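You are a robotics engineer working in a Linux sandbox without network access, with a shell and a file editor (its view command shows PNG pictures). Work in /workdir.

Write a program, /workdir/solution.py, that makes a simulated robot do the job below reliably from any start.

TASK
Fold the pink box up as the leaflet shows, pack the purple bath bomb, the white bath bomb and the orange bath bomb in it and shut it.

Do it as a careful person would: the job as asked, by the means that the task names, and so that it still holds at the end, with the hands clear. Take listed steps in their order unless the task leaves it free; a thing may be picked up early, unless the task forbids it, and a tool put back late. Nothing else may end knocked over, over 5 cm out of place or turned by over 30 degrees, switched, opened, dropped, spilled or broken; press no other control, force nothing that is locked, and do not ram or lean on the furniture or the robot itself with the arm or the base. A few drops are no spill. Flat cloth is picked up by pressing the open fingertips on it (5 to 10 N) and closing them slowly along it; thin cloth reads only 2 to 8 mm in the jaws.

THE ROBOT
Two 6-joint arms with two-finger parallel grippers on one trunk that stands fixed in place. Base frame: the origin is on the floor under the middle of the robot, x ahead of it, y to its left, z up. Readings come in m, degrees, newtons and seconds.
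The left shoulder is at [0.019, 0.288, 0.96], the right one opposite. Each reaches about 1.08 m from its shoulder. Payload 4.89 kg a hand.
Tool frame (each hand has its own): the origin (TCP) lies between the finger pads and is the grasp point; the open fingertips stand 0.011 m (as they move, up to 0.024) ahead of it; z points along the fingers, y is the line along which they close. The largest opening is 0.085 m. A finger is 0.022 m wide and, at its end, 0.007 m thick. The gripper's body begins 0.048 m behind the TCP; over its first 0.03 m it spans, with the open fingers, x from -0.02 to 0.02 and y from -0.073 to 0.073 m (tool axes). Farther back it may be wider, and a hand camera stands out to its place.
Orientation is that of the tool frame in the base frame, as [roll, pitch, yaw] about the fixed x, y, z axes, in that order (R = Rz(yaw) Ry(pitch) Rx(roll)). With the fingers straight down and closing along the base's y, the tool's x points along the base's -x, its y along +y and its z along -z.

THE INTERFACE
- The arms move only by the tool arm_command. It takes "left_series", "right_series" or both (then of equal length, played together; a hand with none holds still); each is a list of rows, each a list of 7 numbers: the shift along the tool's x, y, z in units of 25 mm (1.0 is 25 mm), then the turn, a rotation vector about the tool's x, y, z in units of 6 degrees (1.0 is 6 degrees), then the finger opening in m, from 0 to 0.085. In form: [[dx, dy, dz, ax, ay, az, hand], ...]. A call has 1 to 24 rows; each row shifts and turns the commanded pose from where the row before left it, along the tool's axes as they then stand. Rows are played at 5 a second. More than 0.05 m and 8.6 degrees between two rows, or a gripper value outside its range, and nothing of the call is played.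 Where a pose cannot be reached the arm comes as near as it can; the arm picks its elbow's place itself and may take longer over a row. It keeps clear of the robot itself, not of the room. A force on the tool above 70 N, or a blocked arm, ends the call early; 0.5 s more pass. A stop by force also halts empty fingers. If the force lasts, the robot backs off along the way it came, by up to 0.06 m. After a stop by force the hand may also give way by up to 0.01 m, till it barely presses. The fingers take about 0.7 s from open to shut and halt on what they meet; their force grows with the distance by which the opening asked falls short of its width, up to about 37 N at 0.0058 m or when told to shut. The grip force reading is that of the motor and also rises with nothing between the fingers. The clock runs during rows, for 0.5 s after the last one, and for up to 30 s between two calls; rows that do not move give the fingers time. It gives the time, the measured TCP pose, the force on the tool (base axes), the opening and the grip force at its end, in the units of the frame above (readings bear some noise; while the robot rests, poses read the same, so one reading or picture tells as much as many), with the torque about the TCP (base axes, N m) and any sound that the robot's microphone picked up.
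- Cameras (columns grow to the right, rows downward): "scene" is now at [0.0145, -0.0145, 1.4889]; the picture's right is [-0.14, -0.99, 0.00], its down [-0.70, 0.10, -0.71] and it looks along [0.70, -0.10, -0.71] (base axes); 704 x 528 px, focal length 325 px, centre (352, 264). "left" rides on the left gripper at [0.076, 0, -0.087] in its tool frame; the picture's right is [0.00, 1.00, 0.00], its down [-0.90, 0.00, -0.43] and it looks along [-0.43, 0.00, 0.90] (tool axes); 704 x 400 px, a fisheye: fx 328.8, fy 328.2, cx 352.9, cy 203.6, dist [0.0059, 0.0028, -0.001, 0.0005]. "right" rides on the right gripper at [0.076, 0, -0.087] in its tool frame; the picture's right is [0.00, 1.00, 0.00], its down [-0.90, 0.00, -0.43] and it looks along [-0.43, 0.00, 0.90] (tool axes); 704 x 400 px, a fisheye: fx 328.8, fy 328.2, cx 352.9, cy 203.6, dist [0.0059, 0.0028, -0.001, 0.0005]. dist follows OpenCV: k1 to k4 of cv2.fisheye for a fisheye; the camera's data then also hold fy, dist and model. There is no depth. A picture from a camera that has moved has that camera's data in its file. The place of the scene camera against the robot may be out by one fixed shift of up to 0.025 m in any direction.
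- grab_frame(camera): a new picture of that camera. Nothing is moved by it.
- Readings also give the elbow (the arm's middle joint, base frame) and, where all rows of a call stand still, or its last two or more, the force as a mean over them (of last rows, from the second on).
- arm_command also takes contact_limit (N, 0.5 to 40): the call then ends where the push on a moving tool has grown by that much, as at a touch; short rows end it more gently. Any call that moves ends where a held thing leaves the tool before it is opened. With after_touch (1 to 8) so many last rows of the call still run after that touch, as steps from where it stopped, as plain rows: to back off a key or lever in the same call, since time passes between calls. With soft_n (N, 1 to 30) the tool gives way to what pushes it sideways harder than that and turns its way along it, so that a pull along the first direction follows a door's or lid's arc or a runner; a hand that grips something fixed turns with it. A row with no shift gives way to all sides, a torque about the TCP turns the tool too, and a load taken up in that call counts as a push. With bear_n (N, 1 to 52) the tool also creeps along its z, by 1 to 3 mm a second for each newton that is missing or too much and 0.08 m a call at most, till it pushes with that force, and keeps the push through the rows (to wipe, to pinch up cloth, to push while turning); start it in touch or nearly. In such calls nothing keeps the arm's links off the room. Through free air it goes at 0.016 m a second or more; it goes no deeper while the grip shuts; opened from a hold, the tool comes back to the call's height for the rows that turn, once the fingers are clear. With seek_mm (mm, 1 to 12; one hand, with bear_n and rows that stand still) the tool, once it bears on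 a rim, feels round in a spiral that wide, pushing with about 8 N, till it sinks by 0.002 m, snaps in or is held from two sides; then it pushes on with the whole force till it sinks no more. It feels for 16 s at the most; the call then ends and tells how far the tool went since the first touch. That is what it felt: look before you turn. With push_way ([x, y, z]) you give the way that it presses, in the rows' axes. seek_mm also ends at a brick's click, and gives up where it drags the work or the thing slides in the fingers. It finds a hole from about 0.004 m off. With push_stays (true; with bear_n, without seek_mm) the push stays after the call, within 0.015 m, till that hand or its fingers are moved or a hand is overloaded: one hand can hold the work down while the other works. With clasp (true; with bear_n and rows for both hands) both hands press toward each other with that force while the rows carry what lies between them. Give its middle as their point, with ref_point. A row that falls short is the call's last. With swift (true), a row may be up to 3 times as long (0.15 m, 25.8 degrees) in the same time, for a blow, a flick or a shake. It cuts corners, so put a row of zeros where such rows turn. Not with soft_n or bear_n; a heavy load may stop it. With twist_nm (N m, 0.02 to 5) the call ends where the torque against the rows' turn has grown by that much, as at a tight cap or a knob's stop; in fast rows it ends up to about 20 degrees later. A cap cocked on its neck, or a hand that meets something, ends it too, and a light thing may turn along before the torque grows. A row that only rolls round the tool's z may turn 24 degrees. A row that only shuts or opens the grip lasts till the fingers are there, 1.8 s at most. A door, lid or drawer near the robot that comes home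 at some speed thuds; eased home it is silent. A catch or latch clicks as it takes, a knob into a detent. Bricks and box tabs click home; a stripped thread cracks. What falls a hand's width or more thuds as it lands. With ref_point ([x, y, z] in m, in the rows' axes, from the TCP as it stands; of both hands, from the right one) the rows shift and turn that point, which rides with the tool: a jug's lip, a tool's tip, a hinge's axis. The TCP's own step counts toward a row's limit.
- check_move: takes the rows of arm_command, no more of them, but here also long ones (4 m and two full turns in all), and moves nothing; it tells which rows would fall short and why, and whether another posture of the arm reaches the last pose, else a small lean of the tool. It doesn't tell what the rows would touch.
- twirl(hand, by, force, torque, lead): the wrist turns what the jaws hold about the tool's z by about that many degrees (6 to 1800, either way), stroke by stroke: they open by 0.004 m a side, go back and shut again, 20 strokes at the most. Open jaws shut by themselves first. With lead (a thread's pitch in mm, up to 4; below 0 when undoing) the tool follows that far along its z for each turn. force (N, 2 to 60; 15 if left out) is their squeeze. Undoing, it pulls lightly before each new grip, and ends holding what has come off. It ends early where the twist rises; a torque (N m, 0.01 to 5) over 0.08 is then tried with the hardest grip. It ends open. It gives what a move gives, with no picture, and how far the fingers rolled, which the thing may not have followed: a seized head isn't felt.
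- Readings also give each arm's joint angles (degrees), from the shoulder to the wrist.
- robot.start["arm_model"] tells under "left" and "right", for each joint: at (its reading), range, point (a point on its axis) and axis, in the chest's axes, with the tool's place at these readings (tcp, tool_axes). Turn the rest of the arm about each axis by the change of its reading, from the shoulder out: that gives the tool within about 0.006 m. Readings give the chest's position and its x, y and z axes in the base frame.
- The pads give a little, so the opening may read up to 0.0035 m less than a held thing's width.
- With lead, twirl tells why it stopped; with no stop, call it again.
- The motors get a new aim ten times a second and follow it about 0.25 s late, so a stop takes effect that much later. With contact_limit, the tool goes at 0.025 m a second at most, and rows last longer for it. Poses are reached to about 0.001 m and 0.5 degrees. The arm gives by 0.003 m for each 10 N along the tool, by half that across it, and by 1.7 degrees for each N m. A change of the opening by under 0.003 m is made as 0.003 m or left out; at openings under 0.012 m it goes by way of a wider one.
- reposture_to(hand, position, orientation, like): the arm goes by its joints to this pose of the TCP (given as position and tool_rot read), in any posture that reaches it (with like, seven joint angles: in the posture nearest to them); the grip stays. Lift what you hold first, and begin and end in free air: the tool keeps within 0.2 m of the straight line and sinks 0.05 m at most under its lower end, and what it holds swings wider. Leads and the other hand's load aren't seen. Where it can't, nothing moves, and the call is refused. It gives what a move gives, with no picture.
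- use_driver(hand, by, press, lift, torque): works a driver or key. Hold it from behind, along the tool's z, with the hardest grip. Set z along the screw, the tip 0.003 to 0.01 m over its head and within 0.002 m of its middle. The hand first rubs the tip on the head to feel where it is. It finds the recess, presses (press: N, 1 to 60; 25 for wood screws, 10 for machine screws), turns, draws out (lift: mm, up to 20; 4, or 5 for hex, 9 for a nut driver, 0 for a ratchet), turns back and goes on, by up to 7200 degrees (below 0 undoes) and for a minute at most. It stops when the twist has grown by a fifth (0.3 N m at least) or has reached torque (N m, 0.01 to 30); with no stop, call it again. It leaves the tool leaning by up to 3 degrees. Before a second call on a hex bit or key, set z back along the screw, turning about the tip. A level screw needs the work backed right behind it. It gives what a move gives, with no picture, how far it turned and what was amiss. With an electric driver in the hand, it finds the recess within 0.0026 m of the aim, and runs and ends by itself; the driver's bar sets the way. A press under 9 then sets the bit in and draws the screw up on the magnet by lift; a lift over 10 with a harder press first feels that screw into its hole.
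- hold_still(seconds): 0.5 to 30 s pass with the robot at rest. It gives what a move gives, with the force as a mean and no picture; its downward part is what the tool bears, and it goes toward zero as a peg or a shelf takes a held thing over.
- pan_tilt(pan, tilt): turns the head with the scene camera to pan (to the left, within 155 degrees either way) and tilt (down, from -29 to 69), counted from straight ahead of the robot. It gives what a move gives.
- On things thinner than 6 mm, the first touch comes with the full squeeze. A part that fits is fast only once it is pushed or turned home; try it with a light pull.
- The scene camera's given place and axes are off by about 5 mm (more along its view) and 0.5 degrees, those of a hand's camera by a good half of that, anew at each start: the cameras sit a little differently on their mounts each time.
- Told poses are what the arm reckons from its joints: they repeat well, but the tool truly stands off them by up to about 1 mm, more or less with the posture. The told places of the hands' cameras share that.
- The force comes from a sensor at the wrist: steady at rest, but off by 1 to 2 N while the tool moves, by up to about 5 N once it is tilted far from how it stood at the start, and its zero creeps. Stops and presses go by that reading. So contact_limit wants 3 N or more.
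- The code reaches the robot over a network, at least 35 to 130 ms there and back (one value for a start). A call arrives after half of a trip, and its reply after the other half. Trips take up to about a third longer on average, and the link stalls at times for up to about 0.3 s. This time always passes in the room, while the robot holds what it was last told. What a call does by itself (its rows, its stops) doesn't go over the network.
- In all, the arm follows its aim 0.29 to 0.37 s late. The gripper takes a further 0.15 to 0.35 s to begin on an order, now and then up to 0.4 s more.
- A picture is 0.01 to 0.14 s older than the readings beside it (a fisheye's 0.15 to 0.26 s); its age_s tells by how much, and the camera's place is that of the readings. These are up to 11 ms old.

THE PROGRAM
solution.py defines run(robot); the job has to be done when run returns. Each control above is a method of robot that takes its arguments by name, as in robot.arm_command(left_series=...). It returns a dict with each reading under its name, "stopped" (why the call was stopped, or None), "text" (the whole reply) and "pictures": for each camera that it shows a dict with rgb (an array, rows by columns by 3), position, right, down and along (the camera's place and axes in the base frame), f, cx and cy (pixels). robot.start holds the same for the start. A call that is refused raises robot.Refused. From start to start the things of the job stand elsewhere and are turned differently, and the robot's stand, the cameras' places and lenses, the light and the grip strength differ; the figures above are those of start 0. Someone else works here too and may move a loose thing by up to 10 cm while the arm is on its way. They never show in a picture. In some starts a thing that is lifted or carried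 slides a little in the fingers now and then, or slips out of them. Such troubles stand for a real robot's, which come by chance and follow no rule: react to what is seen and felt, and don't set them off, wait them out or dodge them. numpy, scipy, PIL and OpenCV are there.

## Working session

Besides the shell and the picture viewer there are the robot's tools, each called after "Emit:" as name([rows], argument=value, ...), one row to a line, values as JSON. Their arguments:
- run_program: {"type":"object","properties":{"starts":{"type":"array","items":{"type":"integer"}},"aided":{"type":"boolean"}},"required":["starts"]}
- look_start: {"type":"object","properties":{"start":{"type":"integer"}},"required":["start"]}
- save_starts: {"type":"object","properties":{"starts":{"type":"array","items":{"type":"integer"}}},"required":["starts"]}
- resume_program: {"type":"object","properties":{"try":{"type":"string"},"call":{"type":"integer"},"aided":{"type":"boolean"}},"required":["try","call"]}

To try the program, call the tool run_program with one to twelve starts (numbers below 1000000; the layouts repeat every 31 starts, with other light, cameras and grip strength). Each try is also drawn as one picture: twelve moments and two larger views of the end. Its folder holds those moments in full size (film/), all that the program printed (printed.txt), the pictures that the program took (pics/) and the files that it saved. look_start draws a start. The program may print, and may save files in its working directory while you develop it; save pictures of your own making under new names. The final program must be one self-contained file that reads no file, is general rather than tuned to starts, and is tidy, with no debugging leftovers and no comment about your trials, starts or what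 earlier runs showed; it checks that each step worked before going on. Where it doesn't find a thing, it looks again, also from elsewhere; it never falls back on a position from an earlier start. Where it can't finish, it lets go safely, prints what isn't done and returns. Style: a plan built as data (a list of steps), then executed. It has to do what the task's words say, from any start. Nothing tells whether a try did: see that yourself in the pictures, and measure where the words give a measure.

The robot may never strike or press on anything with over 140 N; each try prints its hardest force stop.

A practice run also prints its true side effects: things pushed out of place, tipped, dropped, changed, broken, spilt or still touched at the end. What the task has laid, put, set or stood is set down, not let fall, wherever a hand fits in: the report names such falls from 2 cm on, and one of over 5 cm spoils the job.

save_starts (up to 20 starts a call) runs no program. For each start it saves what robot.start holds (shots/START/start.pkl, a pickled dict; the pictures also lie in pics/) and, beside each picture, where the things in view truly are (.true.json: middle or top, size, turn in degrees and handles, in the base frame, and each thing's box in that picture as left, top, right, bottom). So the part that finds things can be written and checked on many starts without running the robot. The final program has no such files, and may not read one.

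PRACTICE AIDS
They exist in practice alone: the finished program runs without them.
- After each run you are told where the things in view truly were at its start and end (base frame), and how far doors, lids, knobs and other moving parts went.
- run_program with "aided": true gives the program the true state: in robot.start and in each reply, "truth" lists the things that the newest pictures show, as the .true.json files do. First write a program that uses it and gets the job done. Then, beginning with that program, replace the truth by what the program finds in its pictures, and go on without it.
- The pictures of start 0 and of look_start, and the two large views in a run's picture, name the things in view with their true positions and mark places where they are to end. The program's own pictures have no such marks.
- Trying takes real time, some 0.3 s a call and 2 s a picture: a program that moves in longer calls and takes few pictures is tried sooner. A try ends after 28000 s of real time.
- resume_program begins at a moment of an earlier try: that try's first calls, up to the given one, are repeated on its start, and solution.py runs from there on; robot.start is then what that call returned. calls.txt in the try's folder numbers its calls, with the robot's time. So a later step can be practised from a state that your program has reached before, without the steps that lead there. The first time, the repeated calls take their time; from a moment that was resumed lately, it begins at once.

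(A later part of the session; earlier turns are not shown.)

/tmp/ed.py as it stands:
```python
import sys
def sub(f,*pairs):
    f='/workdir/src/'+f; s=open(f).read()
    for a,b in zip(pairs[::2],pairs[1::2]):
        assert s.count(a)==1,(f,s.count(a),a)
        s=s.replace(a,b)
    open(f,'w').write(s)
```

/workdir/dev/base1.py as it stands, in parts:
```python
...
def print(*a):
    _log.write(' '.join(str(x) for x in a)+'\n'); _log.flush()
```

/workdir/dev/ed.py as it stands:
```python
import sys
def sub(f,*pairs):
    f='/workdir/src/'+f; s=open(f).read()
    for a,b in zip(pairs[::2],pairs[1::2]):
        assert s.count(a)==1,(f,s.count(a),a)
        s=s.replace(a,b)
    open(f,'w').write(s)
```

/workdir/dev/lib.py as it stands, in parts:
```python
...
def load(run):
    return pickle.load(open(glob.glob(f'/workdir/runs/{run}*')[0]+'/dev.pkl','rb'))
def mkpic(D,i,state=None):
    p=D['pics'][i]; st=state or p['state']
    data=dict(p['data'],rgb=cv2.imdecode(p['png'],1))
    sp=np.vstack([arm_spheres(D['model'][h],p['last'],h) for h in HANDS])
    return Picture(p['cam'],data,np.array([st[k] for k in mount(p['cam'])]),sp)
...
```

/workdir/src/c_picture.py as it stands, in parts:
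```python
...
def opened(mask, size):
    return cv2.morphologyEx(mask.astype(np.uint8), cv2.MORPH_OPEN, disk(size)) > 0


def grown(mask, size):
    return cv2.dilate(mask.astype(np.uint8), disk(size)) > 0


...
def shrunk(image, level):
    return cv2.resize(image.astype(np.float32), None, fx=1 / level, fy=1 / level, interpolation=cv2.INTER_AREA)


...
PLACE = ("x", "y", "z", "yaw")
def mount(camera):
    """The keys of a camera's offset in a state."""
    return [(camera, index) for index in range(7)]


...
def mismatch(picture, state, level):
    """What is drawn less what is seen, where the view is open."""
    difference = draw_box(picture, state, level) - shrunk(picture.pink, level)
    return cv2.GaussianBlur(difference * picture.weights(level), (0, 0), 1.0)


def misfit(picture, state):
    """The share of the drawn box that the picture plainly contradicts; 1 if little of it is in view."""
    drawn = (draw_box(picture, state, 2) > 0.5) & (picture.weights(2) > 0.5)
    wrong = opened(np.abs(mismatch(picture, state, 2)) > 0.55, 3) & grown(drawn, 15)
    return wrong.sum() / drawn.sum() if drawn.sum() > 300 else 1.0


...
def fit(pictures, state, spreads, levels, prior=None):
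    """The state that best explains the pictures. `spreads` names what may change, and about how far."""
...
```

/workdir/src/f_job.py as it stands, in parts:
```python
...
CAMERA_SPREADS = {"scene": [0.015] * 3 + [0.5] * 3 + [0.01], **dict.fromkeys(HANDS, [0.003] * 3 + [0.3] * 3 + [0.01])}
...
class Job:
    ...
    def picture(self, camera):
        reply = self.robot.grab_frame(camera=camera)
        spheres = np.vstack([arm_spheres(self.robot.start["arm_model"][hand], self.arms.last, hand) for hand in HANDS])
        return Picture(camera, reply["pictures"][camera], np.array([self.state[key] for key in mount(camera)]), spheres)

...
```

```bash
cd /workdir; cat src/d_strokes.py src/e_places.py
```

```text
# ------------------------------------------------------- strokes: ways given in the box frame

CLEAR = 0.09                        # a height that clears the walls and the bath bombs


def leaning(angle, tool):
    """The tool with its body leant toward the front of the box (below 0: toward the lid)."""
    return rot(X, angle) @ tool


def on_corner(point, tool, toward):
    """The way that puts the lower edge of the shut fingertips that faces `toward` at this point."""
    corners = tip_corners(tool)
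    along = np.cross(Z, toward)
    lowest = corners[corners[:, 2] < corners[:, 2].min() + 1e-4].mean(0)
    return point - toward * (corners @ toward).max() - Z * lowest[2] - along * (lowest @ along), tool, 0.0


def resting(point, tool):
    """The way in which the shut fingertips just rest on this point's height."""
    return np.asarray(point, float) - Z * tip_corners(tool)[:, 2].min(), tool, 0.0


Hold = namedtuple("Hold", "hand way force view")   # view: the y that the other hand looks at meanwhile
HOLD_FLOOR = Hold("right", resting((0, 0, CARD), leaning(40, DOWN)), 45, 0.09)
HOLD_INNER_WALL = Hold("right", resting((0, -0.176, CARD), leaning(35, DOWN)), 40, 0.0)
HOLD_TRAY = Hold("left", resting((0, 0.02, CARD), leaning(-35, DOWN)), 45, -0.11)
HOLD_LID = Hold("right", resting((0, 0.19, CARD), leaning(30, DOWN)), 45, 0.22)
HOLD_WALL = Hold("right", (np.array([0, -0.0936, 0.052]), leaning(15, ACROSS["right"]), 0.0), 30, 0.16)


class Crease(namedtuple("Crease", "hand hold hinge out length tool push lift shorten")):
    """A panel that lies flat is prised up by the friction of a fingertip pushed on its free edge."""

    def at(self, out, up):
        return on_corner(np.array([*self.hinge, up]) + self.out * out, self.tool, -self.out)

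    def prise(self, radius, depth):
        angles = np.arange(5, self.lift + 1, 5)
        radii = radius - self.shorten * np.minimum(angles / 20, 1)
        return [self.at(r * cosd(a), r * sind(a) - depth) for a, r in zip(angles, radii)]

    def back_off(self):
        radius, angle = self.length + 0.008, self.lift - 10
        return [self.at(radius * cosd(angle), radius * sind(angle)), self.at(radius, radius * sind(angle) - 0.01)]

    def behind(self, angle):
        """The fingertip on the outer face of the panel while that stands at this angle."""
        radius = self.length - 0.009
        lift = np.interp(angle, [60, 100], [0, CARD / 2])
        return self.at(radius * cosd(angle) + lift * sind(angle), 0.001 + radius * sind(angle) - lift * cosd(angle))

    def bend(self, peak):
        return [self.at(self.length + 0.006, 0.008)] + [self.behind(a) for a in [*np.arange(15, peak, 7.5), peak]]

    def unbend(self, peak):
        last, out = (90, 0.025) if peak > 125 else (40, 0.05)
        ways = [self.behind(angle) for angle in np.linspace(peak, last, 6)[1:]]
        return ways + [self.at(out, self.length - 0.005), self.at(out + 0.005, CLEAR)]

    def key_ways(self):
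        return [self.at(self.length + 0.008, up) for up in (0.0, CLEAR)] + [self.behind(150)]


SIDE_TOOL, WING_TOOL = leaning(-18, ACROSS["left"]), leaning(-15, ACROSS["left"])
CREASES = {
    "near side": Crease("left", HOLD_FLOOR, (-0.0815, 0.02), -X, 0.0512, SIDE_TOOL, 16, 70, 0.003),
    "far side": Crease("left", HOLD_FLOOR, (0.0815, 0.02), X, 0.0512, SIDE_TOOL, 17, 70, 0.005),
    "inner wall": Crease("right", HOLD_TRAY, (0, -0.1374), -Y, 0.054, DOWN, 12, 60, 0.005),
    "near wing": Crease("left", HOLD_LID, (-0.077, 0.235), -X, 0.042, WING_TOOL, 13, 70, 0.004),
    "far wing": Crease("left", HOLD_LID, (0.077, 0.235), X, 0.042, WING_TOOL, 14, 70, 0.005),
    "flap": Crease("left", HOLD_LID, (0, 0.3008), Y, 0.042, DOWN, 12, 70, 0.003),
    "lid": Crease("left", HOLD_WALL, (0, 0.1377), Y, 0.1645, ACROSS["left"], 10, 40, 0.001),
}


def ear_stroke(name, gap):
    """One finger sweeps the ear round the corner; then the jaws pinch it toward its side, down to `gap`."""
    sx, sy = (1 if "far" in name else -1), (1 if "back" in name else -1)
    tool = rot(Y, -6 - 6 * sx) @ WING_TOOL

    def finger(x, beyond, z, opening):
        return np.array([sx * (x + opening / 2), sy * (0.083 + beyond), z]), tool, opening

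    def sweep(angle):
        x = 0.0925 + 0.0015 * cosd(angle) - 0.042 * sind(angle)
        beyond = 0.011 + 0.042 * cosd(angle) + 0.0015 * sind(angle)
        z = np.interp(angle, [-30, 15], [0.013, 0.019])   # rising, so that the ear's foot clears the flat wall
        return finger(x, beyond, z, float(np.interp(angle, [-45, 45], [0.012, 0.06])))

    def pinch(opening):
        return finger(0.084 - opening, -0.02, 0.022, opening)

    round_ = [finger(0.14, 0.035, 0.013, 0.012)] + [sweep(angle) for angle in range(-45, 91, 15)]
    round_ += [finger(0.052, 0.003, 0.019, opening) for opening in (0.05, 0.05, 0.04, 0.04, 0.04)]
    round_ += [finger(0.052, -0.012, 0.022, 0.04), finger(0.052, -0.02, 0.022, 0.034)]
    squeeze = [pinch(opening) for opening in np.linspace(0.030, gap, 4)] + [pinch(gap)] * 20
    leave = [pinch(opening) for opening in np.linspace(gap, 0.034, 4)]
    leave += [finger(0.05, 0, 0.022, 0.034), finger(0.05, 0.025, 0.027, 0.034), finger(0.055, 0.035, CLEAR, 0.034)]
    return round_, squeeze, leave


def front_finger(y, z, lean, edge=1):
    """The right hand's shut fingertips with their rear edge (below 0: their front edge) at y, z."""
    back = edge * FINGER_HALF_WIDTH
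    return np.array([0, y - back * cosd(lean), z - back * sind(lean)]), leaning(lean, ACROSS["right"]), 0.0


def front_jaws(y, z, turn=12, tilt=30, gap=0.07, lean=-2):
    """One fingertip's front corner at y, z on the inner wall; by default the other one is over the wall top."""
    tool = leaning(lean, rot(Y, -tilt) @ rot(Z, -turn) @ ACROSS["right"])
    return np.array([0, y, z]) - tool @ (FINGER_HALF_WIDTH, gap / 2, 0), tool, gap


def front_stroke():
    """From under the prised inner wall: raise the front wall and tip the inner wall over into the box."""
    under = [front_finger(-0.205, 0.06, 20), front_finger(-0.195, 0.01, 20), front_finger(-0.177, 0.01, 20)]
    up = [front_finger(-0.0865 - radius * cosd(angle), radius * sind(angle), 20) for angle, radius in
          ((15, 0.086), (30, 0.083), (45, 0.083), (60, 0.084), (75, 0.085), (90, 0.085), (100, 0.085))]
    over = [front_finger(-0.083 - 0.037 * cosd(angle) - CARD / 2 * sind(angle),
                         WALL_TOP + 0.037 * sind(angle) - CARD / 2 * cosd(angle),
                         float(np.interp(angle, [135, 165, 180], [20, 10, 0])), np.sign(180 - angle))
            for angle in range(135, 226, 15)]
    spread = [front_jaws(-0.058, 0.032, *share * np.array([12, 30, 0.07, -2])) for share in np.linspace(0, 1, 9)]
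    return under, up + over + spread


def front_stroke_again():
    """As front_stroke, for a front wall that has sprung half open: the jaws go astride it."""
    astride = [front_jaws(y, z, 90, 0, gap, lean) for y, z, gap, lean in
               ((-0.09, 0.1, 0.06, 40), (-0.09, 0.069, 0.06, 40), (-0.079, 0.06, 0.045, 40), (-0.064, 0.053, 0.04, 20),
                (-0.05, 0.042, 0.036, 0), (-0.055, 0.033, 0.033, 0), (-0.058, 0.03, 0.033, 0))]
    spread = [front_jaws(-0.06, 0.03, turn, tilt, gap, 0) for turn, tilt, gap in
              ((84, 4, 0.04), (78, 8, 0.05), (72, 13, 0.06), (66, 18, 0.07), (60, 24, 0.08), (45, 30, 0.08))]
    return astride[:2], astride[2:] + spread + [front_jaws(-0.06, 0.03)]


def front_press(deeper):
    """Push the inner wall upright against the ears, and only then press the wall top down."""
    push = [front_jaws(-0.083 - deeper, 0.023)] * 2
    push += [front_jaws(y - deeper, z) for y, z in np.linspace((-0.084, 0.021), (-0.088, 0.011), 6)]
    return push + [front_jaws(-0.088 - deeper, -0.005 - 1.5 * deeper)] * 3


def wall_grip(z, gap):
    """The right hand's jaws astride the near side."""
    return np.array([-0.0815, -0.03, z]), leaning(20, ACROSS["right"]), gap


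def on_lid(wall, lid, along, lean, slant=0.0, gap=0.0):
    """The left hand with one fingertip on the lid's outer face, 31 mm in from the near edge.

    wall and lid are the angles of the back wall and the lid, and `along` counts from the lid's hinge.
    The other fingertip lies `gap` away, round the near edge by `slant`.
    """
    up = np.array([0, cosd(wall + lid), sind(wall + lid)])
    normal = np.cross(up, X)
    hinge = np.array([0, 0.0866 + 0.0511 * cosd(wall), CARD / 2 + 0.0511 * sind(wall)])
    touch = hinge + up * along + normal * CARD / 2 - X * 0.0474
    closing, inward = X * cosd(slant) + normal * sind(slant), X * sind(slant) - normal * cosd(slant)
    pointing, across = inward * cosd(lean) - up * sind(lean), up * cosd(lean) + inward * sind(lean)
    tool = np.column_stack([np.cross(closing, pointing), closing, pointing])
    return touch - closing * gap / 2 - across * FINGER_HALF_WIDTH, tool, gap


def on_wing(wall, lid, along, lean, wing):
    """As on_lid, with the other fingertip holding the near wing at this angle."""
    across = 0.0296 + 0.033 * cosd(wing) + CARD / 2 * sind(wing)
    down = CARD / 2 + 0.033 * sind(wing) - CARD / 2 * cosd(wing)
    return on_lid(wall, lid, along, lean, np.degrees(np.arctan2(down, across)), float(np.hypot(across, down)))


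def lid_stroke():
    """From under the prised lid: raise it, hold the near wing in and lead both wings into the box."""
    tool = leaning(-25, ACROSS["left"])
    under = [(np.array([-0.0474, y, z]), tool, 0.0) for y, z in ((0.325, 0.04), (0.325, 0.0085), (0.29, 0.0085))]
    up = [on_lid(wall, lid, along, 135 - wall - lid) for wall, lid, along in
          ((5, 12, 0.125), (15, 16, 0.118), (30, 20, 0.12), (45, 25, 0.123), (60, 30, 0.126), (72, 33, 0.13),
           (76, 33, 0.13))]
    up += [on_lid(76, 33, 0.13, 26, gap=gap) for gap in (0.01, 0.02, 0.03, 0.04, 0.05, 0.06, 0.063, 0.063, 0.063)]
    tuck = [on_wing(*pose) for pose in
            ((76, 33, 0.13, 26, 40), (76, 33, 0.13, 26, 55), (77, 33, 0.13, 25, 70), (78, 33, 0.131, 24, 85),
             (79, 33, 0.132, 23, 100), (80, 33, 0.132, 22, 108)) for _ in range(2)]
    enter = [on_wing(*pose, 108) for pose in ((84, 34, 0.134, 17), (86, 42, 0.135, 7), (88, 50, 0.135, 0),
                                              (88, 62, 0.135, 0))]
    free = [on_wing(88, 62, 0.135, 0, wing) for wing in (85, 85, 60, 60)]
    free += [on_lid(88, 64, 0.135, 0, -8, gap) for gap in (0.06, 0.055, 0.04, 0.03, 0.02, 0.01, 0.0, 0.0)]
    return under, up, tuck, enter, free + [on_lid(88, 73, 0.135, 0)]


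# --------------------------------------------------------------- where the box has to stand

Stage = namedtuple("Stage", "ways rests")   # the ways of each hand; the points that need the table under them
FLOOR_CORNERS = [(sx * 0.0815, sy * 0.0865, 0) for sx in (-1, 1) for sy in (-1, 1)]
EARS = [f"{where} {end} ear" for end in ("back", "front") for where in ("far", "near")]


def stage(creases=(), holds=(), left=(), right=(), rests=()):
    ways = {"left": list(left), "right": list(right)}
    for name in creases:
        ways[CREASES[name].hand] += CREASES[name].key_ways()
    holds = [*holds, *(CREASES[name].hold for name in creases)]
    for hold in holds:
        ways[hold.hand] += [hold.way, (hold.way[0] + Z * CLEAR, *hold.way[1:])]
    return Stage(ways, np.array([*FLOOR_CORNERS, *rests, *(hold.way[0] for hold in holds)]))


def stages():
    ear_ways = [way for name in EARS for way in ear_stroke(name, 0.02)[0][::2]]
    ear_ways += [(tip + Z * 0.077, tool, gap) for tip, tool, gap in (ear_stroke(name, 0.02)[0][0] for name in EARS)]
    packing = [(np.array([x, y, z]), DOWN, 0.05) for x, y in ((0.04, -0.01), (0, 0.052)) for z in (0.005, 0.07)]
    lid_ways = [way for part in lid_stroke() for way in part[::3]]
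    return {
        "tray": stage(("near side", "far side", "inner wall"), [HOLD_INNER_WALL], ear_ways,
                      [way for part in (*front_stroke(), front_press(0)) for way in part[::2]], [(-0.05, -0.2, 0)]),
        "wings": stage(("near wing", "far wing", "flap"), rests=[(-0.06, 0.31, 0), (-0.06, 0.14, 0)]),
        "pack": stage(right=packing),
        "lid": stage(("lid",), left=lid_ways, rests=[(-0.05, 0.33, 0)]),
    }


def outline_points(angles):
    """The outline of the box as seen from above, in the box frame."""
    points = np.vstack([RIMS[name][0][::2] @ axes.T + origin for name, (axes, origin) in panel_poses(angles).items()])
    hull = cv2.convexHull(points[:, :2].astype(np.float32))[:, 0]
    return np.column_stack([hull, 0 * hull[:, 0]])


def margins(work, table, origins, yaw):
    """The least that is to spare for this work, in reach, table and room, with the box at these origins."""
    turn, spare = rot(Z, yaw), []
    for hand, ways in work.ways.items():
        if ways:
            tips, tools, gaps = (np.array(part) for part in zip(*ways))
            tips = origins[:, None] + tips @ turn.T
            reach, roll = wrist_state(hand, tips, turn @ tools, gaps)
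            spare += [reach.min(1) - 0.012, (168 - np.abs(roll).max(1)) / 500, table.room(tips).min(1) - 0.09]
    spare.append(table.inside(origins[:, None] + work.rests @ turn.T).min(1) - 0.008)
    return np.min(spare, 0)


def crowding(work, angles, origins, yaw, points):
    """How deep these points, taken as bath bombs, lie in the way of the box or of the fingers that work on it."""
    low = [tip for ways in work.ways.values() for tip, _, _ in ways if tip[2] < 0.035]
    local = (points[None] - origins[:, None]) @ rot(Z, yaw)
    outline = outline_points(angles)
    beside = np.maximum(outline.min(0) - local, local - outline.max(0))[..., :2].max(-1)
    fingers = np.linalg.norm((local[:, :, None] - low)[..., :2], axis=-1).min(-1)
    return np.maximum(np.maximum(0.05 - beside, 0.07 - fingers), 0)


def best_place(works, table, box, angles, bombs):
    """The place for the box that suits the first of these works best, and those after it if it can."""
    best, best_score = box, -np.inf
    origins = level_grid(box.origin, 0.25, 0.01).reshape(-1, 3)
    origins = origins[(table.inside(origins) > 0.08) & (table.frame.local(origins)[:, 0] < 0.24)]
    points = np.array([bomb.middle for bomb in bombs]).reshape(-1, 3)
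    for yaw in table.frame.yaw + np.arange(-20, 31, 5):
        score = np.minimum(margins(works[0], table, origins, yaw), 0.02)
        for later in works[1:]:
            score += 0.2 * np.clip(margins(later, table, origins, yaw), -0.01, 0.015)
        score -= 0.15 * crowding(works[0], angles, origins, yaw, points).sum(1)
        score -= 0.005 * np.linalg.norm(origins - box.origin, axis=1) + 0.0001 * abs(yaw - 0.8 * table.frame.yaw)
        if score.max() > best_score:
            best, best_score = Frame(*origins[np.argmax(score)], yaw), score.max()
    return best


def reaching(hand, point):
    """The tool leant toward the shoulder, which lets the arm reach far."""
    return rot(Z, bearing(point - SHOULDER[hand])) @ rot(Y, -25) @ DOWN


def gaze(hand, target, azimuth, distance, gap=0.0):
    """A way from which the hand's camera sees the target, leant toward the shoulder as far as the reach needs."""
    out = bearing(target - SHOULDER[hand])
    for lean in range(0, 55, 5):
        tool = rot(heading(out + 90), -lean) @ rot(Z, azimuth) @ DOWN
        camera = target - distance * tool @ (-sind(13), 0, cosd(13))
        way = camera + tool @ (-0.076, 0, 0.087 + finger_reach(gap)), tool, gap
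        if wrist_state(hand, *way)[0] > 0.025:
            break
    return way


# ------------------------------------------------------------------- gripping the bath bombs

GRIP_HEIGHT, JAW_PLAY = 0.004, 0.011
Grip = namedtuple("Grip", "middle azimuth lean width")   # azimuth: where the tool points when it leans


def grip_way(grip, gap):
    tool = rot(Z, grip.azimuth) @ rot(Y, -grip.lean) @ DOWN
    tip = grip.middle + heading(grip.azimuth) * 0.012 * sind(grip.lean)
    tip = tip + Z * (GRIP_HEIGHT + FINGER_HALF_WIDTH * abs(sind(grip.lean)))
    return tip + tool[:, 2] * (finger_reach(gap) - finger_reach(grip.width)), tool, gap


def gripper_points(way):
    """Points that outline the lower parts of the gripper."""
    tip, tool, gap = way
    rings = [(0.011, gap / 2, 0), (0.011, gap / 2 + 0.007, 0), (0.011, gap / 2 + 0.0125, 0.006),
             (0.011, gap / 2 + 0.0125, 0.02), (0.019, gap / 2 + 0.0125, 0.038), (0.015, gap / 2 + 0.022, 0.042),
             (0.015, gap / 2 + 0.031, 0.042), (0.019, 0.073, 0.07), (0.019, 0.055, 0.07)]
    points = [(i * x, j * y, -back) for x, y, back in rings for i in (-1, 0, 1) for j in (-1, 1)]
    points += [(x, y, -0.1) for x in (-0.056, 0.062, 0.08, 0.098) for y in (-0.025, 0, 0.025)]
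    return tip + np.array(points) @ tool.T


class Relief:
    """How high the box and the bath bombs stand, with a margin round them."""

    CELL, SPAN = 0.001, 0.7

    def __init__(self, state, bombs, margin):
        box = frame_of(state)
        self.corner = box.origin - self.SPAN * (X + Y)
        shapes = [box.point((RIMS[name][0] + Z * CARD / 2) @ axes.T + origin)
                  for name, (axes, origin) in panel_poses(state).items()]
        shapes += [bomb.outline + Z * BOMB_HEIGHT for bomb in bombs]
        self.heights = np.full((int(2 * self.SPAN / self.CELL),) * 2, box.origin[2], np.float32)
        for shape in sorted(shapes, key=lambda shape: shape[:, 2].max()):
            polygon, height = [self.cells(shape)[:, ::-1].copy()], float(shape[:, 2].max())
            cv2.fillPoly(self.heights, polygon, height)
            cv2.polylines(self.heights, polygon, True, height, max(1, int(2 * margin / self.CELL)))

    def cells(self, points):
        cells = np.round((points - self.corner)[..., :2] / self.CELL).astype(np.int32)
        return np.clip(cells, 0, len(self.heights) - 1)

    def at(self, points):
        cells = self.cells(points)
        return self.heights[cells[..., 0], cells[..., 1]]

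    def clears(self, points):
        return (points[..., 2] > self.at(points)).all(-1)


def level_grips(bomb):
    """The ways to close the jaws across a bath bomb, each with how far its faces slant against the pads."""
    for azimuth in range(-90, 90, 10):
        along, closing = heading(azimuth), heading(azimuth + 90)
        u, v = (bomb.outline - bomb.middle) @ along, (bomb.outline - bomb.middle) @ closing
        for aside in (0.0, -0.005, 0.005):
            bands = [v[np.abs(u - aside - shift) < 0.004] for shift in (-0.007, 0, 0.007)]
            if all(len(band) for band in bands):
                high, low = np.array([(band.max(), band.min()) for band in bands]).T
                slant = np.degrees(np.arctan(max(abs(high[2] - high[0]), abs(low[2] - low[0])) / 0.014))
                middle = bomb.middle + along * aside + closing * (high.max() + low.min()) / 2
                yield Grip(middle, azimuth, 0, high.max() - low.min()), slant + 600 * abs(aside)


def workable(way, table, relief):
    reach, roll = wrist_state("right", way[0] + Z * np.array([[0], [0.03]]), *way[1:])
    points = gripper_points(way)
    return reach.min() > 0.012 and abs(roll).max() < 166 and table.room(points).min() > 0.02 and relief.clears(points)


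def choose_grip(bomb, table, relief, leans, most_slant):
    """The steadiest grip on this bath bomb that the right hand can reach without touching anything else."""
    out, choices = bearing(bomb.middle - SHOULDER["right"]), []
    for grip, slant in level_grips(bomb):
        if slant <= most_slant and grip.width < OPEN - JAW_PLAY:
            for lean in leans:
                for azimuth in (grip.azimuth, grip.azimuth + 180):
                    cost = slant + 700 * grip.width + 0.4 * abs(lean) + 0.03 * abs(wrap(azimuth - out))
                    choices.append((cost, grip._replace(azimuth=azimuth, lean=lean)))
    for _, grip in sorted(choices, key=lambda choice: choice[0]):
        if workable(grip_way(grip, grip.width + JAW_PLAY), table, relief):
            return grip
    return None


def carried(bomb, grip, goal):
    """The bath bomb as it stands once the hand has taken it from one grip to the other."""
    turn = rot(Z, goal.azimuth - grip.azimuth)
    return Bomb(*(goal.middle + (points - grip.middle) @ turn.T for points in bomb[:2]), True)


def choose_goal(bomb, grip, goals, table, relief):
    """The first of these grips at which the bath bomb can be set down and let go."""
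    for goal in goals:
        if relief.clears(carried(bomb, grip, goal).outline + Z * 0.002):
            if workable(grip_way(goal, grip.width + 0.007), table, relief):
                return goal
    return None


def in_tray(box, points, slack=0.0):
    """Whether these points lie on the floor of the box, out of the way of the lid's wings and flap."""
    local = box.local(points)
    return bool((np.abs(local[..., :2] - (0, 0.005)) < 0.073 + slack).all())
```

```bash
cd /workdir; cat dev/os.py dev/lib.py; cat sm lg build; sed -n 294,304p src/f_job.py
```

```text
exec(open('/workdir/dev/lib.py').read())
# survey refit
ims=[]
for run in sys.argv[1:]:
    D=load(run); P=D['pics']; idx=[i for i in range(len(P)) if P[i]['call']<=21][1:]
    pics=[mkpic(D,i) for i in idx]; st=P[idx[-1]]['state']
    spreads=dict(x=0.02,y=0.02,yaw=3)
    for c,s in CAMERA_SPREADS.items(): spreads.update(zip(mount(c),s))
    told={k:v if k in PLACE else 0.0 for k,v in st.items()}
    s=fit(pics,st,spreads,(8,4,4,2,2,1,1,1),told); m=[misfit(p,s) for p in pics]
    print(run,np.round(m,3),[round(s[k],4) for k in PLACE],P[idx[-1]]['frame'])
    for i in np.argsort(m)[::-1][:2]: ims.append(overlay(pics[i],s))
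show(ims,scale=0.8)
import sys,pickle,json,glob,time,os
exec(''.join(open(f).read() for f in sorted(glob.glob('/workdir/src/[a-y]_*.py'))))
from PIL import Image
np.set_printoptions(precision=4,suppress=True,linewidth=180)
def state0():
    s={n:0.0 for n in PANELS}; s.update({k:0.0 for c in ('scene','left','right') for k in mount(c)}); s.update(dict.fromkeys(PLACE,0.0)); return s
def startpic(s,c='scene'):
    st=pickle.load(open(f'/workdir/shots/{s}/start.pkl','rb'))
    sp=np.vstack([arm_spheres(st['arm_model'][h],st,h) for h in HANDS])
    t=json.load(open(glob.glob(f'/workdir/shots/{s}/pics/*scene.true.json')[0])); t=t['things'] if isinstance(t,dict) else t
    return Picture(c,st['pictures'][c],np.zeros(7),sp),{k['name']:k for k in t}
def load(run):
    return pickle.load(open(glob.glob(f'/workdir/runs/{run}*')[0]+'/dev.pkl','rb'))
def mkpic(D,i,state=None):
    p=D['pics'][i]; st=state or p['state']
    data=dict(p['data'],rgb=cv2.imdecode(p['png'],1))
    sp=np.vstack([arm_spheres(D['model'][h],p['last'],h) for h in HANDS])
    return Picture(p['cam'],data,np.array([st[k] for k in mount(p['cam'])]),sp)
def overlay(p,state):
    im=p.data['rgb'].copy(); d=draw_box(p,state,1)>0.5
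    e=d&~cv2.erode(d.astype(np.uint8),np.ones((3,3))).astype(bool); im[e]=(0,255,0); im[~p.open_view]//=2
    m=mismatch(p,state,1); v=np.dstack([np.clip(m,0,1)*255,p.pink*90,np.clip(-m,0,1)*255]).astype(np.uint8)
    return np.hstack([im,v])
def show(ims,name='v/o.png',cols=1,scale=1.0):
    h=max(i.shape[0] for i in ims); w=max(i.shape[1] for i in ims)
    ims=[np.pad(i,((0,h-i.shape[0]),(0,w-i.shape[1]),(0,0))) for i in ims]
    while len(ims)%cols: ims.append(0*ims[0])
    m=np.vstack([np.hstack(ims[k:k+cols]) for k in range(0,len(ims),cols)])
    Image.fromarray(cv2.resize(m,None,fx=scale,fy=scale,interpolation=cv2.INTER_AREA)).save('/workdir/'+name)
#!/usr/bin/env python3
# ./sm FIRST [LAST]: troubles of runs
import sys,glob,re
a=int(sys.argv[1]); b=int(sys.argv[2]) if len(sys.argv)>2 else 999
for d in sorted(glob.glob('/workdir/runs/*')):
    n=int(d.split('/')[-1][:3])
    if a<=n<=b:
        print('####',d.split('/')[-1], open(d+'/printed.txt').read().strip()[:110] if glob.glob(d+'/printed.txt') else '')
        if not glob.glob(d+'/log.txt'): continue
        step=''; t=''
        for l in open(d+'/log.txt'):
            l=l.rstrip()
            m=re.match(r'  \d+ (\d+s)',l)
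            if m: t=m[1]
            if l.startswith('== end'): print('  ',t,l[:160])
            elif l.startswith('=='): step=re.sub(r', real.*','',l[3:])
            elif l.startswith('!!') or 'BAD' in l or 'slide to' in l or 'drag to' in l or 'Error' in l: print('  ',step[:2],step[step.rfind('('):]+')',l[:150])
#!/usr/bin/env python3
# ./lg [run prefix] [first call] [last call] : log of a run, shortened
import sys,glob,re
a=sys.argv[1:]
ds=sorted(glob.glob('/workdir/runs/'+(a[0] if a else '')+'*')); ds=ds if a else ds[-1:]
lo=int(a[1]) if len(a)>1 else 0; hi=int(a[2]) if len(a)>2 else 9999
for d in ds:
    print('####',d); n=0
    for l in open(d+'/log.txt'):
        m=re.match(r'  (\d+) ',l) or re.match(r'== .*\(call (\d+)',l)
        if m: n=int(m[1])
        if lo<=n<=hi: print(re.sub(r" *stops so far.*? N|; the commanded pose is now the measured one","",re.sub(r'stopped in row (\d*) \((.)[a-z]* hand\): the force on the tool changed.*',r'TOUCH\1\2',l.rstrip())))
#!/usr/bin/env python3
# ./build [final] [strict] [stop=N] [resume=RUN:CALL] [extra=file]
import sys,glob,pickle,zlib,base64
opt=dict((a.split('=')+[True])[:2] for a in sys.argv[1:])
code=''.join(open(f).read() for f in sorted(glob.glob('/workdir/src/[a-y]_*.py')))
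if 'final' not in opt:
    res=None
    if 'resume' in opt:
        r,c=opt['resume'].split(':'); d=pickle.load(open(glob.glob(f'/workdir/runs/{r}*')[0]+'/dev.pkl','rb'))['saves'][int(c)]
        res=base64.b85encode(zlib.compress(pickle.dumps(d))).decode()
    code+=f"\nSTRICT={'strict' in opt}\nSTOP={opt.get('stop')}\nRESUME={res!r}\n"
    if 'extra' in opt: code+=open(opt['extra']).read()
    code+=open('/workdir/src/z_dev.py').read()
open('/workdir/solution.py','w').write(code); compile(code,'solution.py','exec'); print(len(code.splitlines()),'lines',len(code),'bytes')
        """Pushes a fingertip on the free edge of a flat panel. Gives the radius and the depth that it is sent to."""
        hand, beside, out = crease.hand, crease.length + 0.006, self.box.axes @ crease.out
        self.lower(hand, crease.at(beside, 0.004))
        idle, depth = self.arms.force(hand), 0.0012
        rise = 0.00012 * crease.push * max(out @ heading(bearing(self.arms.tip(hand) - SHOULDER[hand])), 0)
        for _ in range(4):
            radius = crease.length - 0.0004 * crease.push
            self.move(hand, [crease.at(beside, -depth)], 0.003)
            self.move(hand, [crease.at(crease.length, -depth), crease.at(radius, -depth - rise)], 0.003)
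            felt = (self.arms.force(hand) - idle) @ out
            if felt < 0.45 * crease.push:   # it has slid over the card
```

```bash
cd /workdir; cat > /tmp/e.py <<'E'
exec(open('/workdir/dev/ed.py').read())
sub('c_picture.py','''    wrong = opened(np.abs(mismatch(picture, state, 2)) > 0.55, 3) & grown(drawn, 15)
''','''    patches, _ = ndimage.label(drawn | opened(shrunk(picture.pink, 2) > 0.5, 3))
    joined = np.isin(patches, patches[drawn])   # not the pink drawings of the leaflet
    wrong = opened(np.abs(mismatch(picture, state, 2)) > 0.55, 3) & grown(drawn, 15) & joined
''')
E
python3 /tmp/e.py; python3 dev/os.py 059_start38 059_start50
```

```text
059_start38 [0. 0. 0. 0. 0. 0. 0.] [np.float64(0.7699), np.float64(0.0808), np.float64(0.7398), np.float64(16.794)] (np.float64(0.7700303892415988), np.float64(0.08095415146605953), np.float64(0.74), 16.61213725376011)
059_start50 [0. 0. 0. 0. 0. 0. 0.] [np.float64(0.7819), np.float64(0.1059), np.float64(0.7392), np.float64(-33.1085)] (np.float64(0.7829750399823925), np.float64(0.1059205942341741), np.float64(0.74), -33.616740287363726)
```

View /workdir/v/o.png

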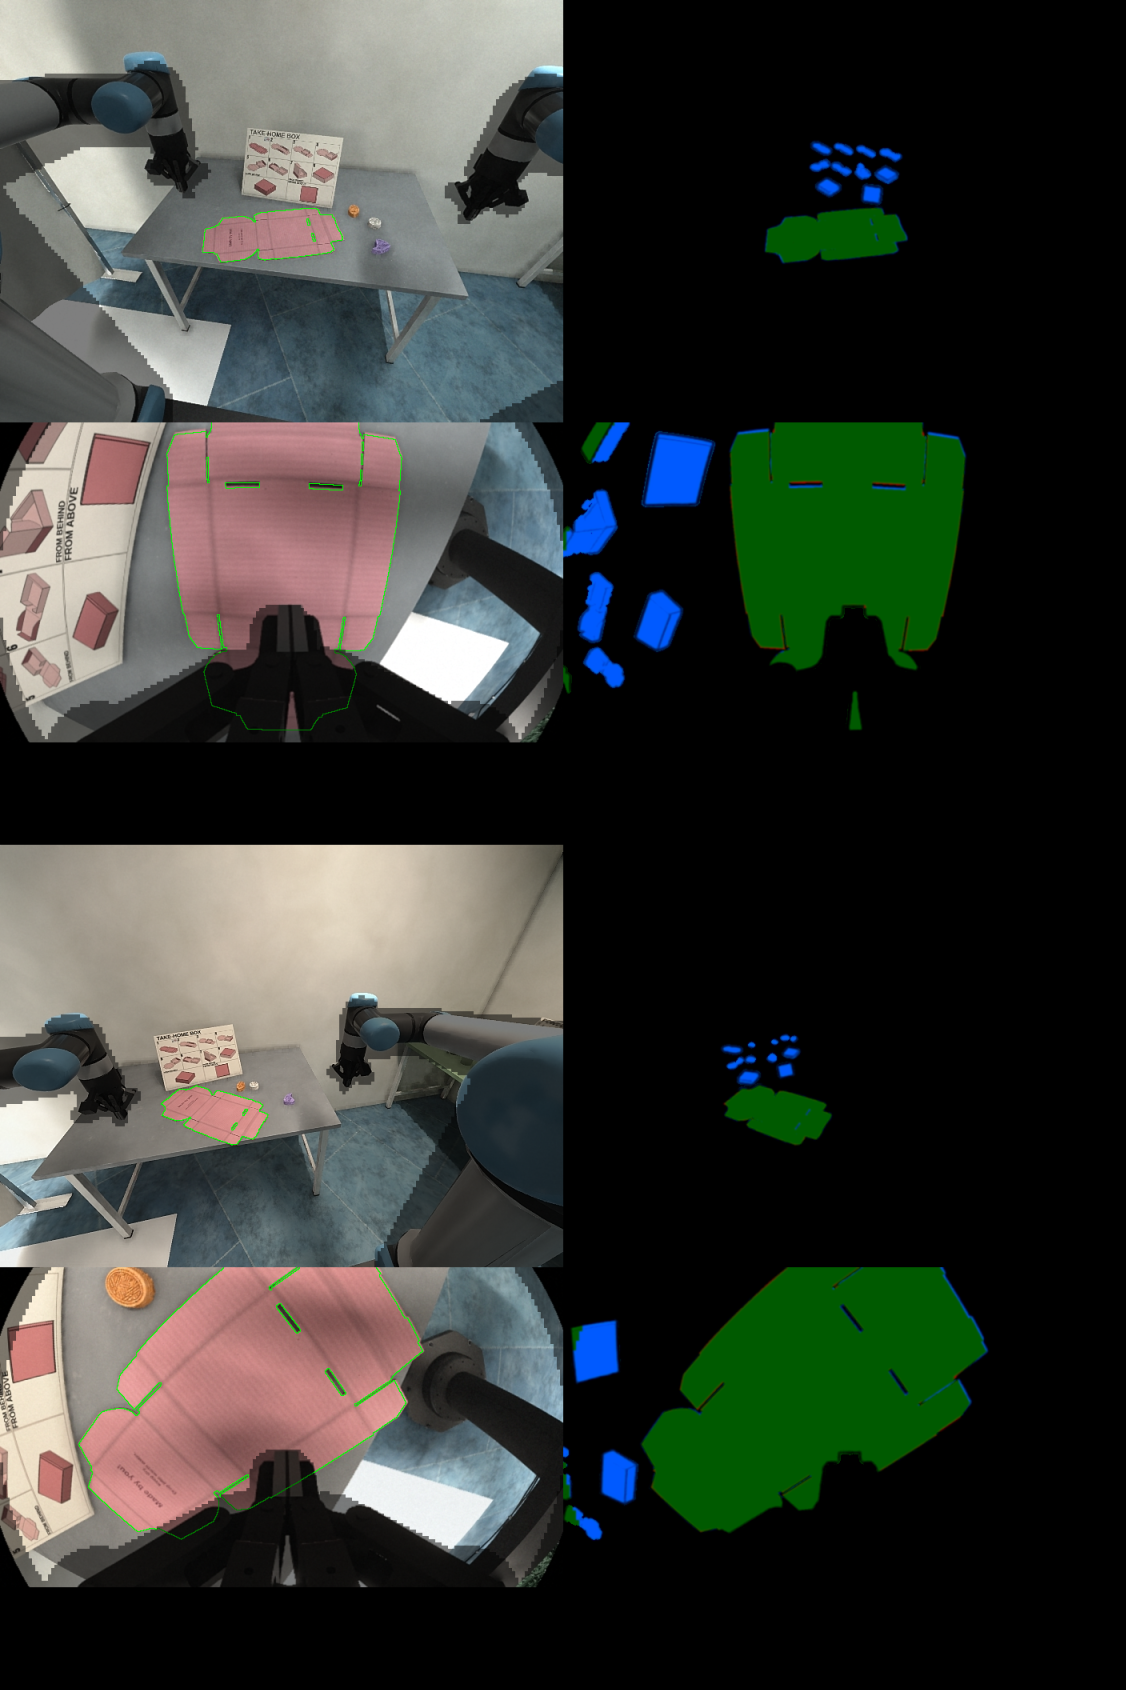

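```bash
cd /workdir; cat > dev/os2.py <<'E'
exec(open('/workdir/dev/lib.py').read())
for run in sys.argv[1:]:
    D=load(run); P=D['pics']; idx=[i for i in range(len(P)) if P[i]['call']<=21][1:8]
    pics=[mkpic(D,i) for i in idx]; st=P[idx[-1]]['state']
    spreads=dict(x=0.02,y=0.02,yaw=3)
    for c,s in CAMERA_SPREADS.items(): spreads.update(zip(mount(c),s))
    told={k:v if k in PLACE else 0.0 for k,v in st.items()}
    s=fit(pics,st,spreads,(8,4,4,2,2,1,1,1),told); T=np.array(P[idx[-1]]['frame'])
    print(run,'err',np.round((np.array([s[k] for k in PLACE])-T)*[1e3,1e3,1e3,1],2))
    for p,i in zip(pics,idx):
        q=fit([p],s,dict(x=.01,y=.01,yaw=2),(2,1,1))
        print('   ',p.camera,P[i]['call'],np.round((np.array([q[k] for k in PLACE])-T)*[1e3,1e3,1e3,1],2), np.round((np.array(P[i]['frame'])-T)*[1e3,1e3,1e3,1],2), p.data.get('age_s'))
E
python3 dev/os2.py 059_start38 059_start50 059_start41 059_start45; ./lg 059_start38 0 25
```

```text
059_start38 err [-0.17 -0.15 -0.18  0.18]
    left 4 [-0.18  0.53 -0.18  0.23] [ 0.02  0.    0.   -0.01] 0.181
    left 6 [-0.79  0.52 -0.18  0.03] [ 0.02  0.    0.   -0.01] 0.168
    left 9 [-0.58  0.48 -0.18  0.15] [ 0.01  0.03  0.   -0.06] 0.171
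    right 15 [-0.02 -0.51 -0.18  0.13] [ 0.01  0.03  0.   -0.06] 0.244
    right 17 [-0.1  -0.23 -0.18  0.31] [-0.02  0.03  0.   -0.01] 0.244
    right 19 [ 0.23 -1.42 -0.18  0.15] [-0.02  0.03  0.   -0.01] 0.23
    scene 21 [-0.41 -0.22 -0.18  0.  ] [0. 0. 0. 0.] 0.026
059_start50 err [-1.09  0.03 -0.77  0.51]
    left 4 [-1.28  0.5  -0.77  0.48] [ 0.05 -0.05  0.    0.15] 0.23
    left 6 [-0.59  0.91 -0.77  0.45] [ 0.05 -0.05  0.    0.15] 0.227
    left 9 [-1.37 -0.2  -0.77  0.5 ] [ 0.03 -0.08  0.    0.15] 0.225
    right 15 [-0.93 -0.26 -0.77  0.51] [ 0.03 -0.08  0.    0.15] 0.251
    right 17 [-1.01 -0.09 -0.77  0.52] [ 0.03 -0.08  0.    0.15] 0.248
    right 19 [-1.43 -0.52 -0.77  0.58] [ 0.03 -0.08  0.    0.15] 0.234
    scene 21 [-1.09 -0.01 -0.77  0.5 ] [0. 0. 0. 0.] 0.027
059_start41 err [-0.27 -0.47 -0.31  0.12]
    left 4 [-0.56 -0.35 -0.31  0.14] [-0.28  0.04  0.   -0.  ] 0.157
    left 6 [-0.55  0.06 -0.31  0.02] [-0.28  0.04  0.   -0.  ] 0.159
    left 9 [-0.48 -0.48 -0.31  0.09] [-0.28  0.04  0.    0.  ] 0.174
    right 15 [ 0.07 -0.7  -0.31  0.11] [ 0.01  0.04  0.   -0.09] 0.249
    right 17 [-0.25 -0.35 -0.31  0.25] [-0.05  0.11  0.   -0.03] 0.251
    right 19 [-0.07 -1.22 -0.31  0.02] [ 0.01  0.04  0.   -0.09] 0.245
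    scene 21 [-0.25 -0.75 -0.31  0.14] [0. 0. 0. 0.] 0.108
059_start45 err [-0.35 -0.38 -0.33 -0.3 ]
    left 4 [-0.35 -0.91 -0.33 -0.22] [-0.26 -0.07  0.   -0.02] 0.21
    left 6 [-0.4  -0.52 -0.33 -0.33] [-0.26 -0.07  0.   -0.02] 0.209
    left 9 [ 0.12 -1.08 -0.33 -0.26] [-0.25 -0.04  0.   -0.08] 0.196
    right 15 [-0.33  0.14 -0.33 -0.31] [-0.07 -0.21  0.   -0.05] 0.203
    right 17 [-0.63 -0.13 -0.33 -0.28] [-0.07 -0.21  0.   -0.05] 0.195
    right 19 [-0.25  0.03 -0.33 -0.29] [-0.07 -0.21  0.   -0.05] 0.185
    scene 21 [-0.15 -0.4  -0.33 -0.04] [0. 0. 0. 0.] 0.022
#### /workdir/runs/059_start38
== 0 find the blank and the bath bombs (call 0, real 0s)
  1 2s travel<park l[559.5 360.1 1059.2] F[0.0 0.4 -0.5] g0 r[559.6 -360.2 1059.8] F[-0.2 -0.2 -0.1] g0 box[770.0 81.0]16.6
  3 4s view<survey l[-4.1 103.1 240.1] F[-0.2 0.1 -0.4] g0 box[11.5 -6.9]0.2
  5 8s view<survey l[9.9 230.5 150.8] F[-0.7 -0.4 -0.1] g0 box[3.2 -5.6]-0.1
  7 14s view<survey l[-2.6 -7.5 180.7] F[0.3 1.0 -0.6] g0 box[3.2 -5.6]-0.1
  8 15s view<survey l[-2.6 -7.4 180.8] F[0.1 0.7 -0.8] g0 box[3.2 -5.6]-0.1
  10 18s travel<feel_height l[-0.6 39.4 37.5] F[0.1 -1.1 0.3] g0 box[3.2 -5.6]-0.1
  11 21s feel_height<survey l[-0.6 39.3 -1.6] F[-0.6 -0.7 1.0] g0 r[-324.7 -367.9 310.7] F[0.1 -0.2 -0.4] g0 box[3.2 -5.6]-0.1  TOUCH2l
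  12 22s feel_height<survey l[-0.5 39.3 -1.6] F[-1.8 0.0 6.4] g0 box[3.3 -5.6]-0.2
  13 25s travel<park l[-119.3 321.5 320.5] F[0.3 -0.1 -0.2] g0 box[3.2 -5.6]-0.0
  14 28s view<survey r[-25.7 -8.0 237.7] F[-0.3 0.1 -0.3] g0 box[3.2 -5.6]-0.1
  16 32s view<survey r[7.7 -133.8 152.5] F[-0.1 -0.1 0.0] g0 box[3.2 -5.6]-0.1
  18 37s view<survey r[0.9 -31.3 179.9] F[-0.0 -0.1 -0.1] g0 box[3.2 -5.6]-0.1
  20 41s travel<park r[-323.3 -369.7 319.3] F[0.4 0.5 0.1] g0 box[3.2 -5.6]-0.0
!! Trouble the pictures of the blank do not agree
 * recover
== 0 find the blank and the bath bombs (call 21, real 76s)
  23 47s view<survey l[-4.1 101.9 238.3] F[0.2 -0.5 -0.4] g0 box[11.4 -6.8]0.2
  25 50s view<survey l[9.9 231.8 152.4] F[0.0 -0.6 -0.5] g0 box[3.6 -5.8]0.0
```

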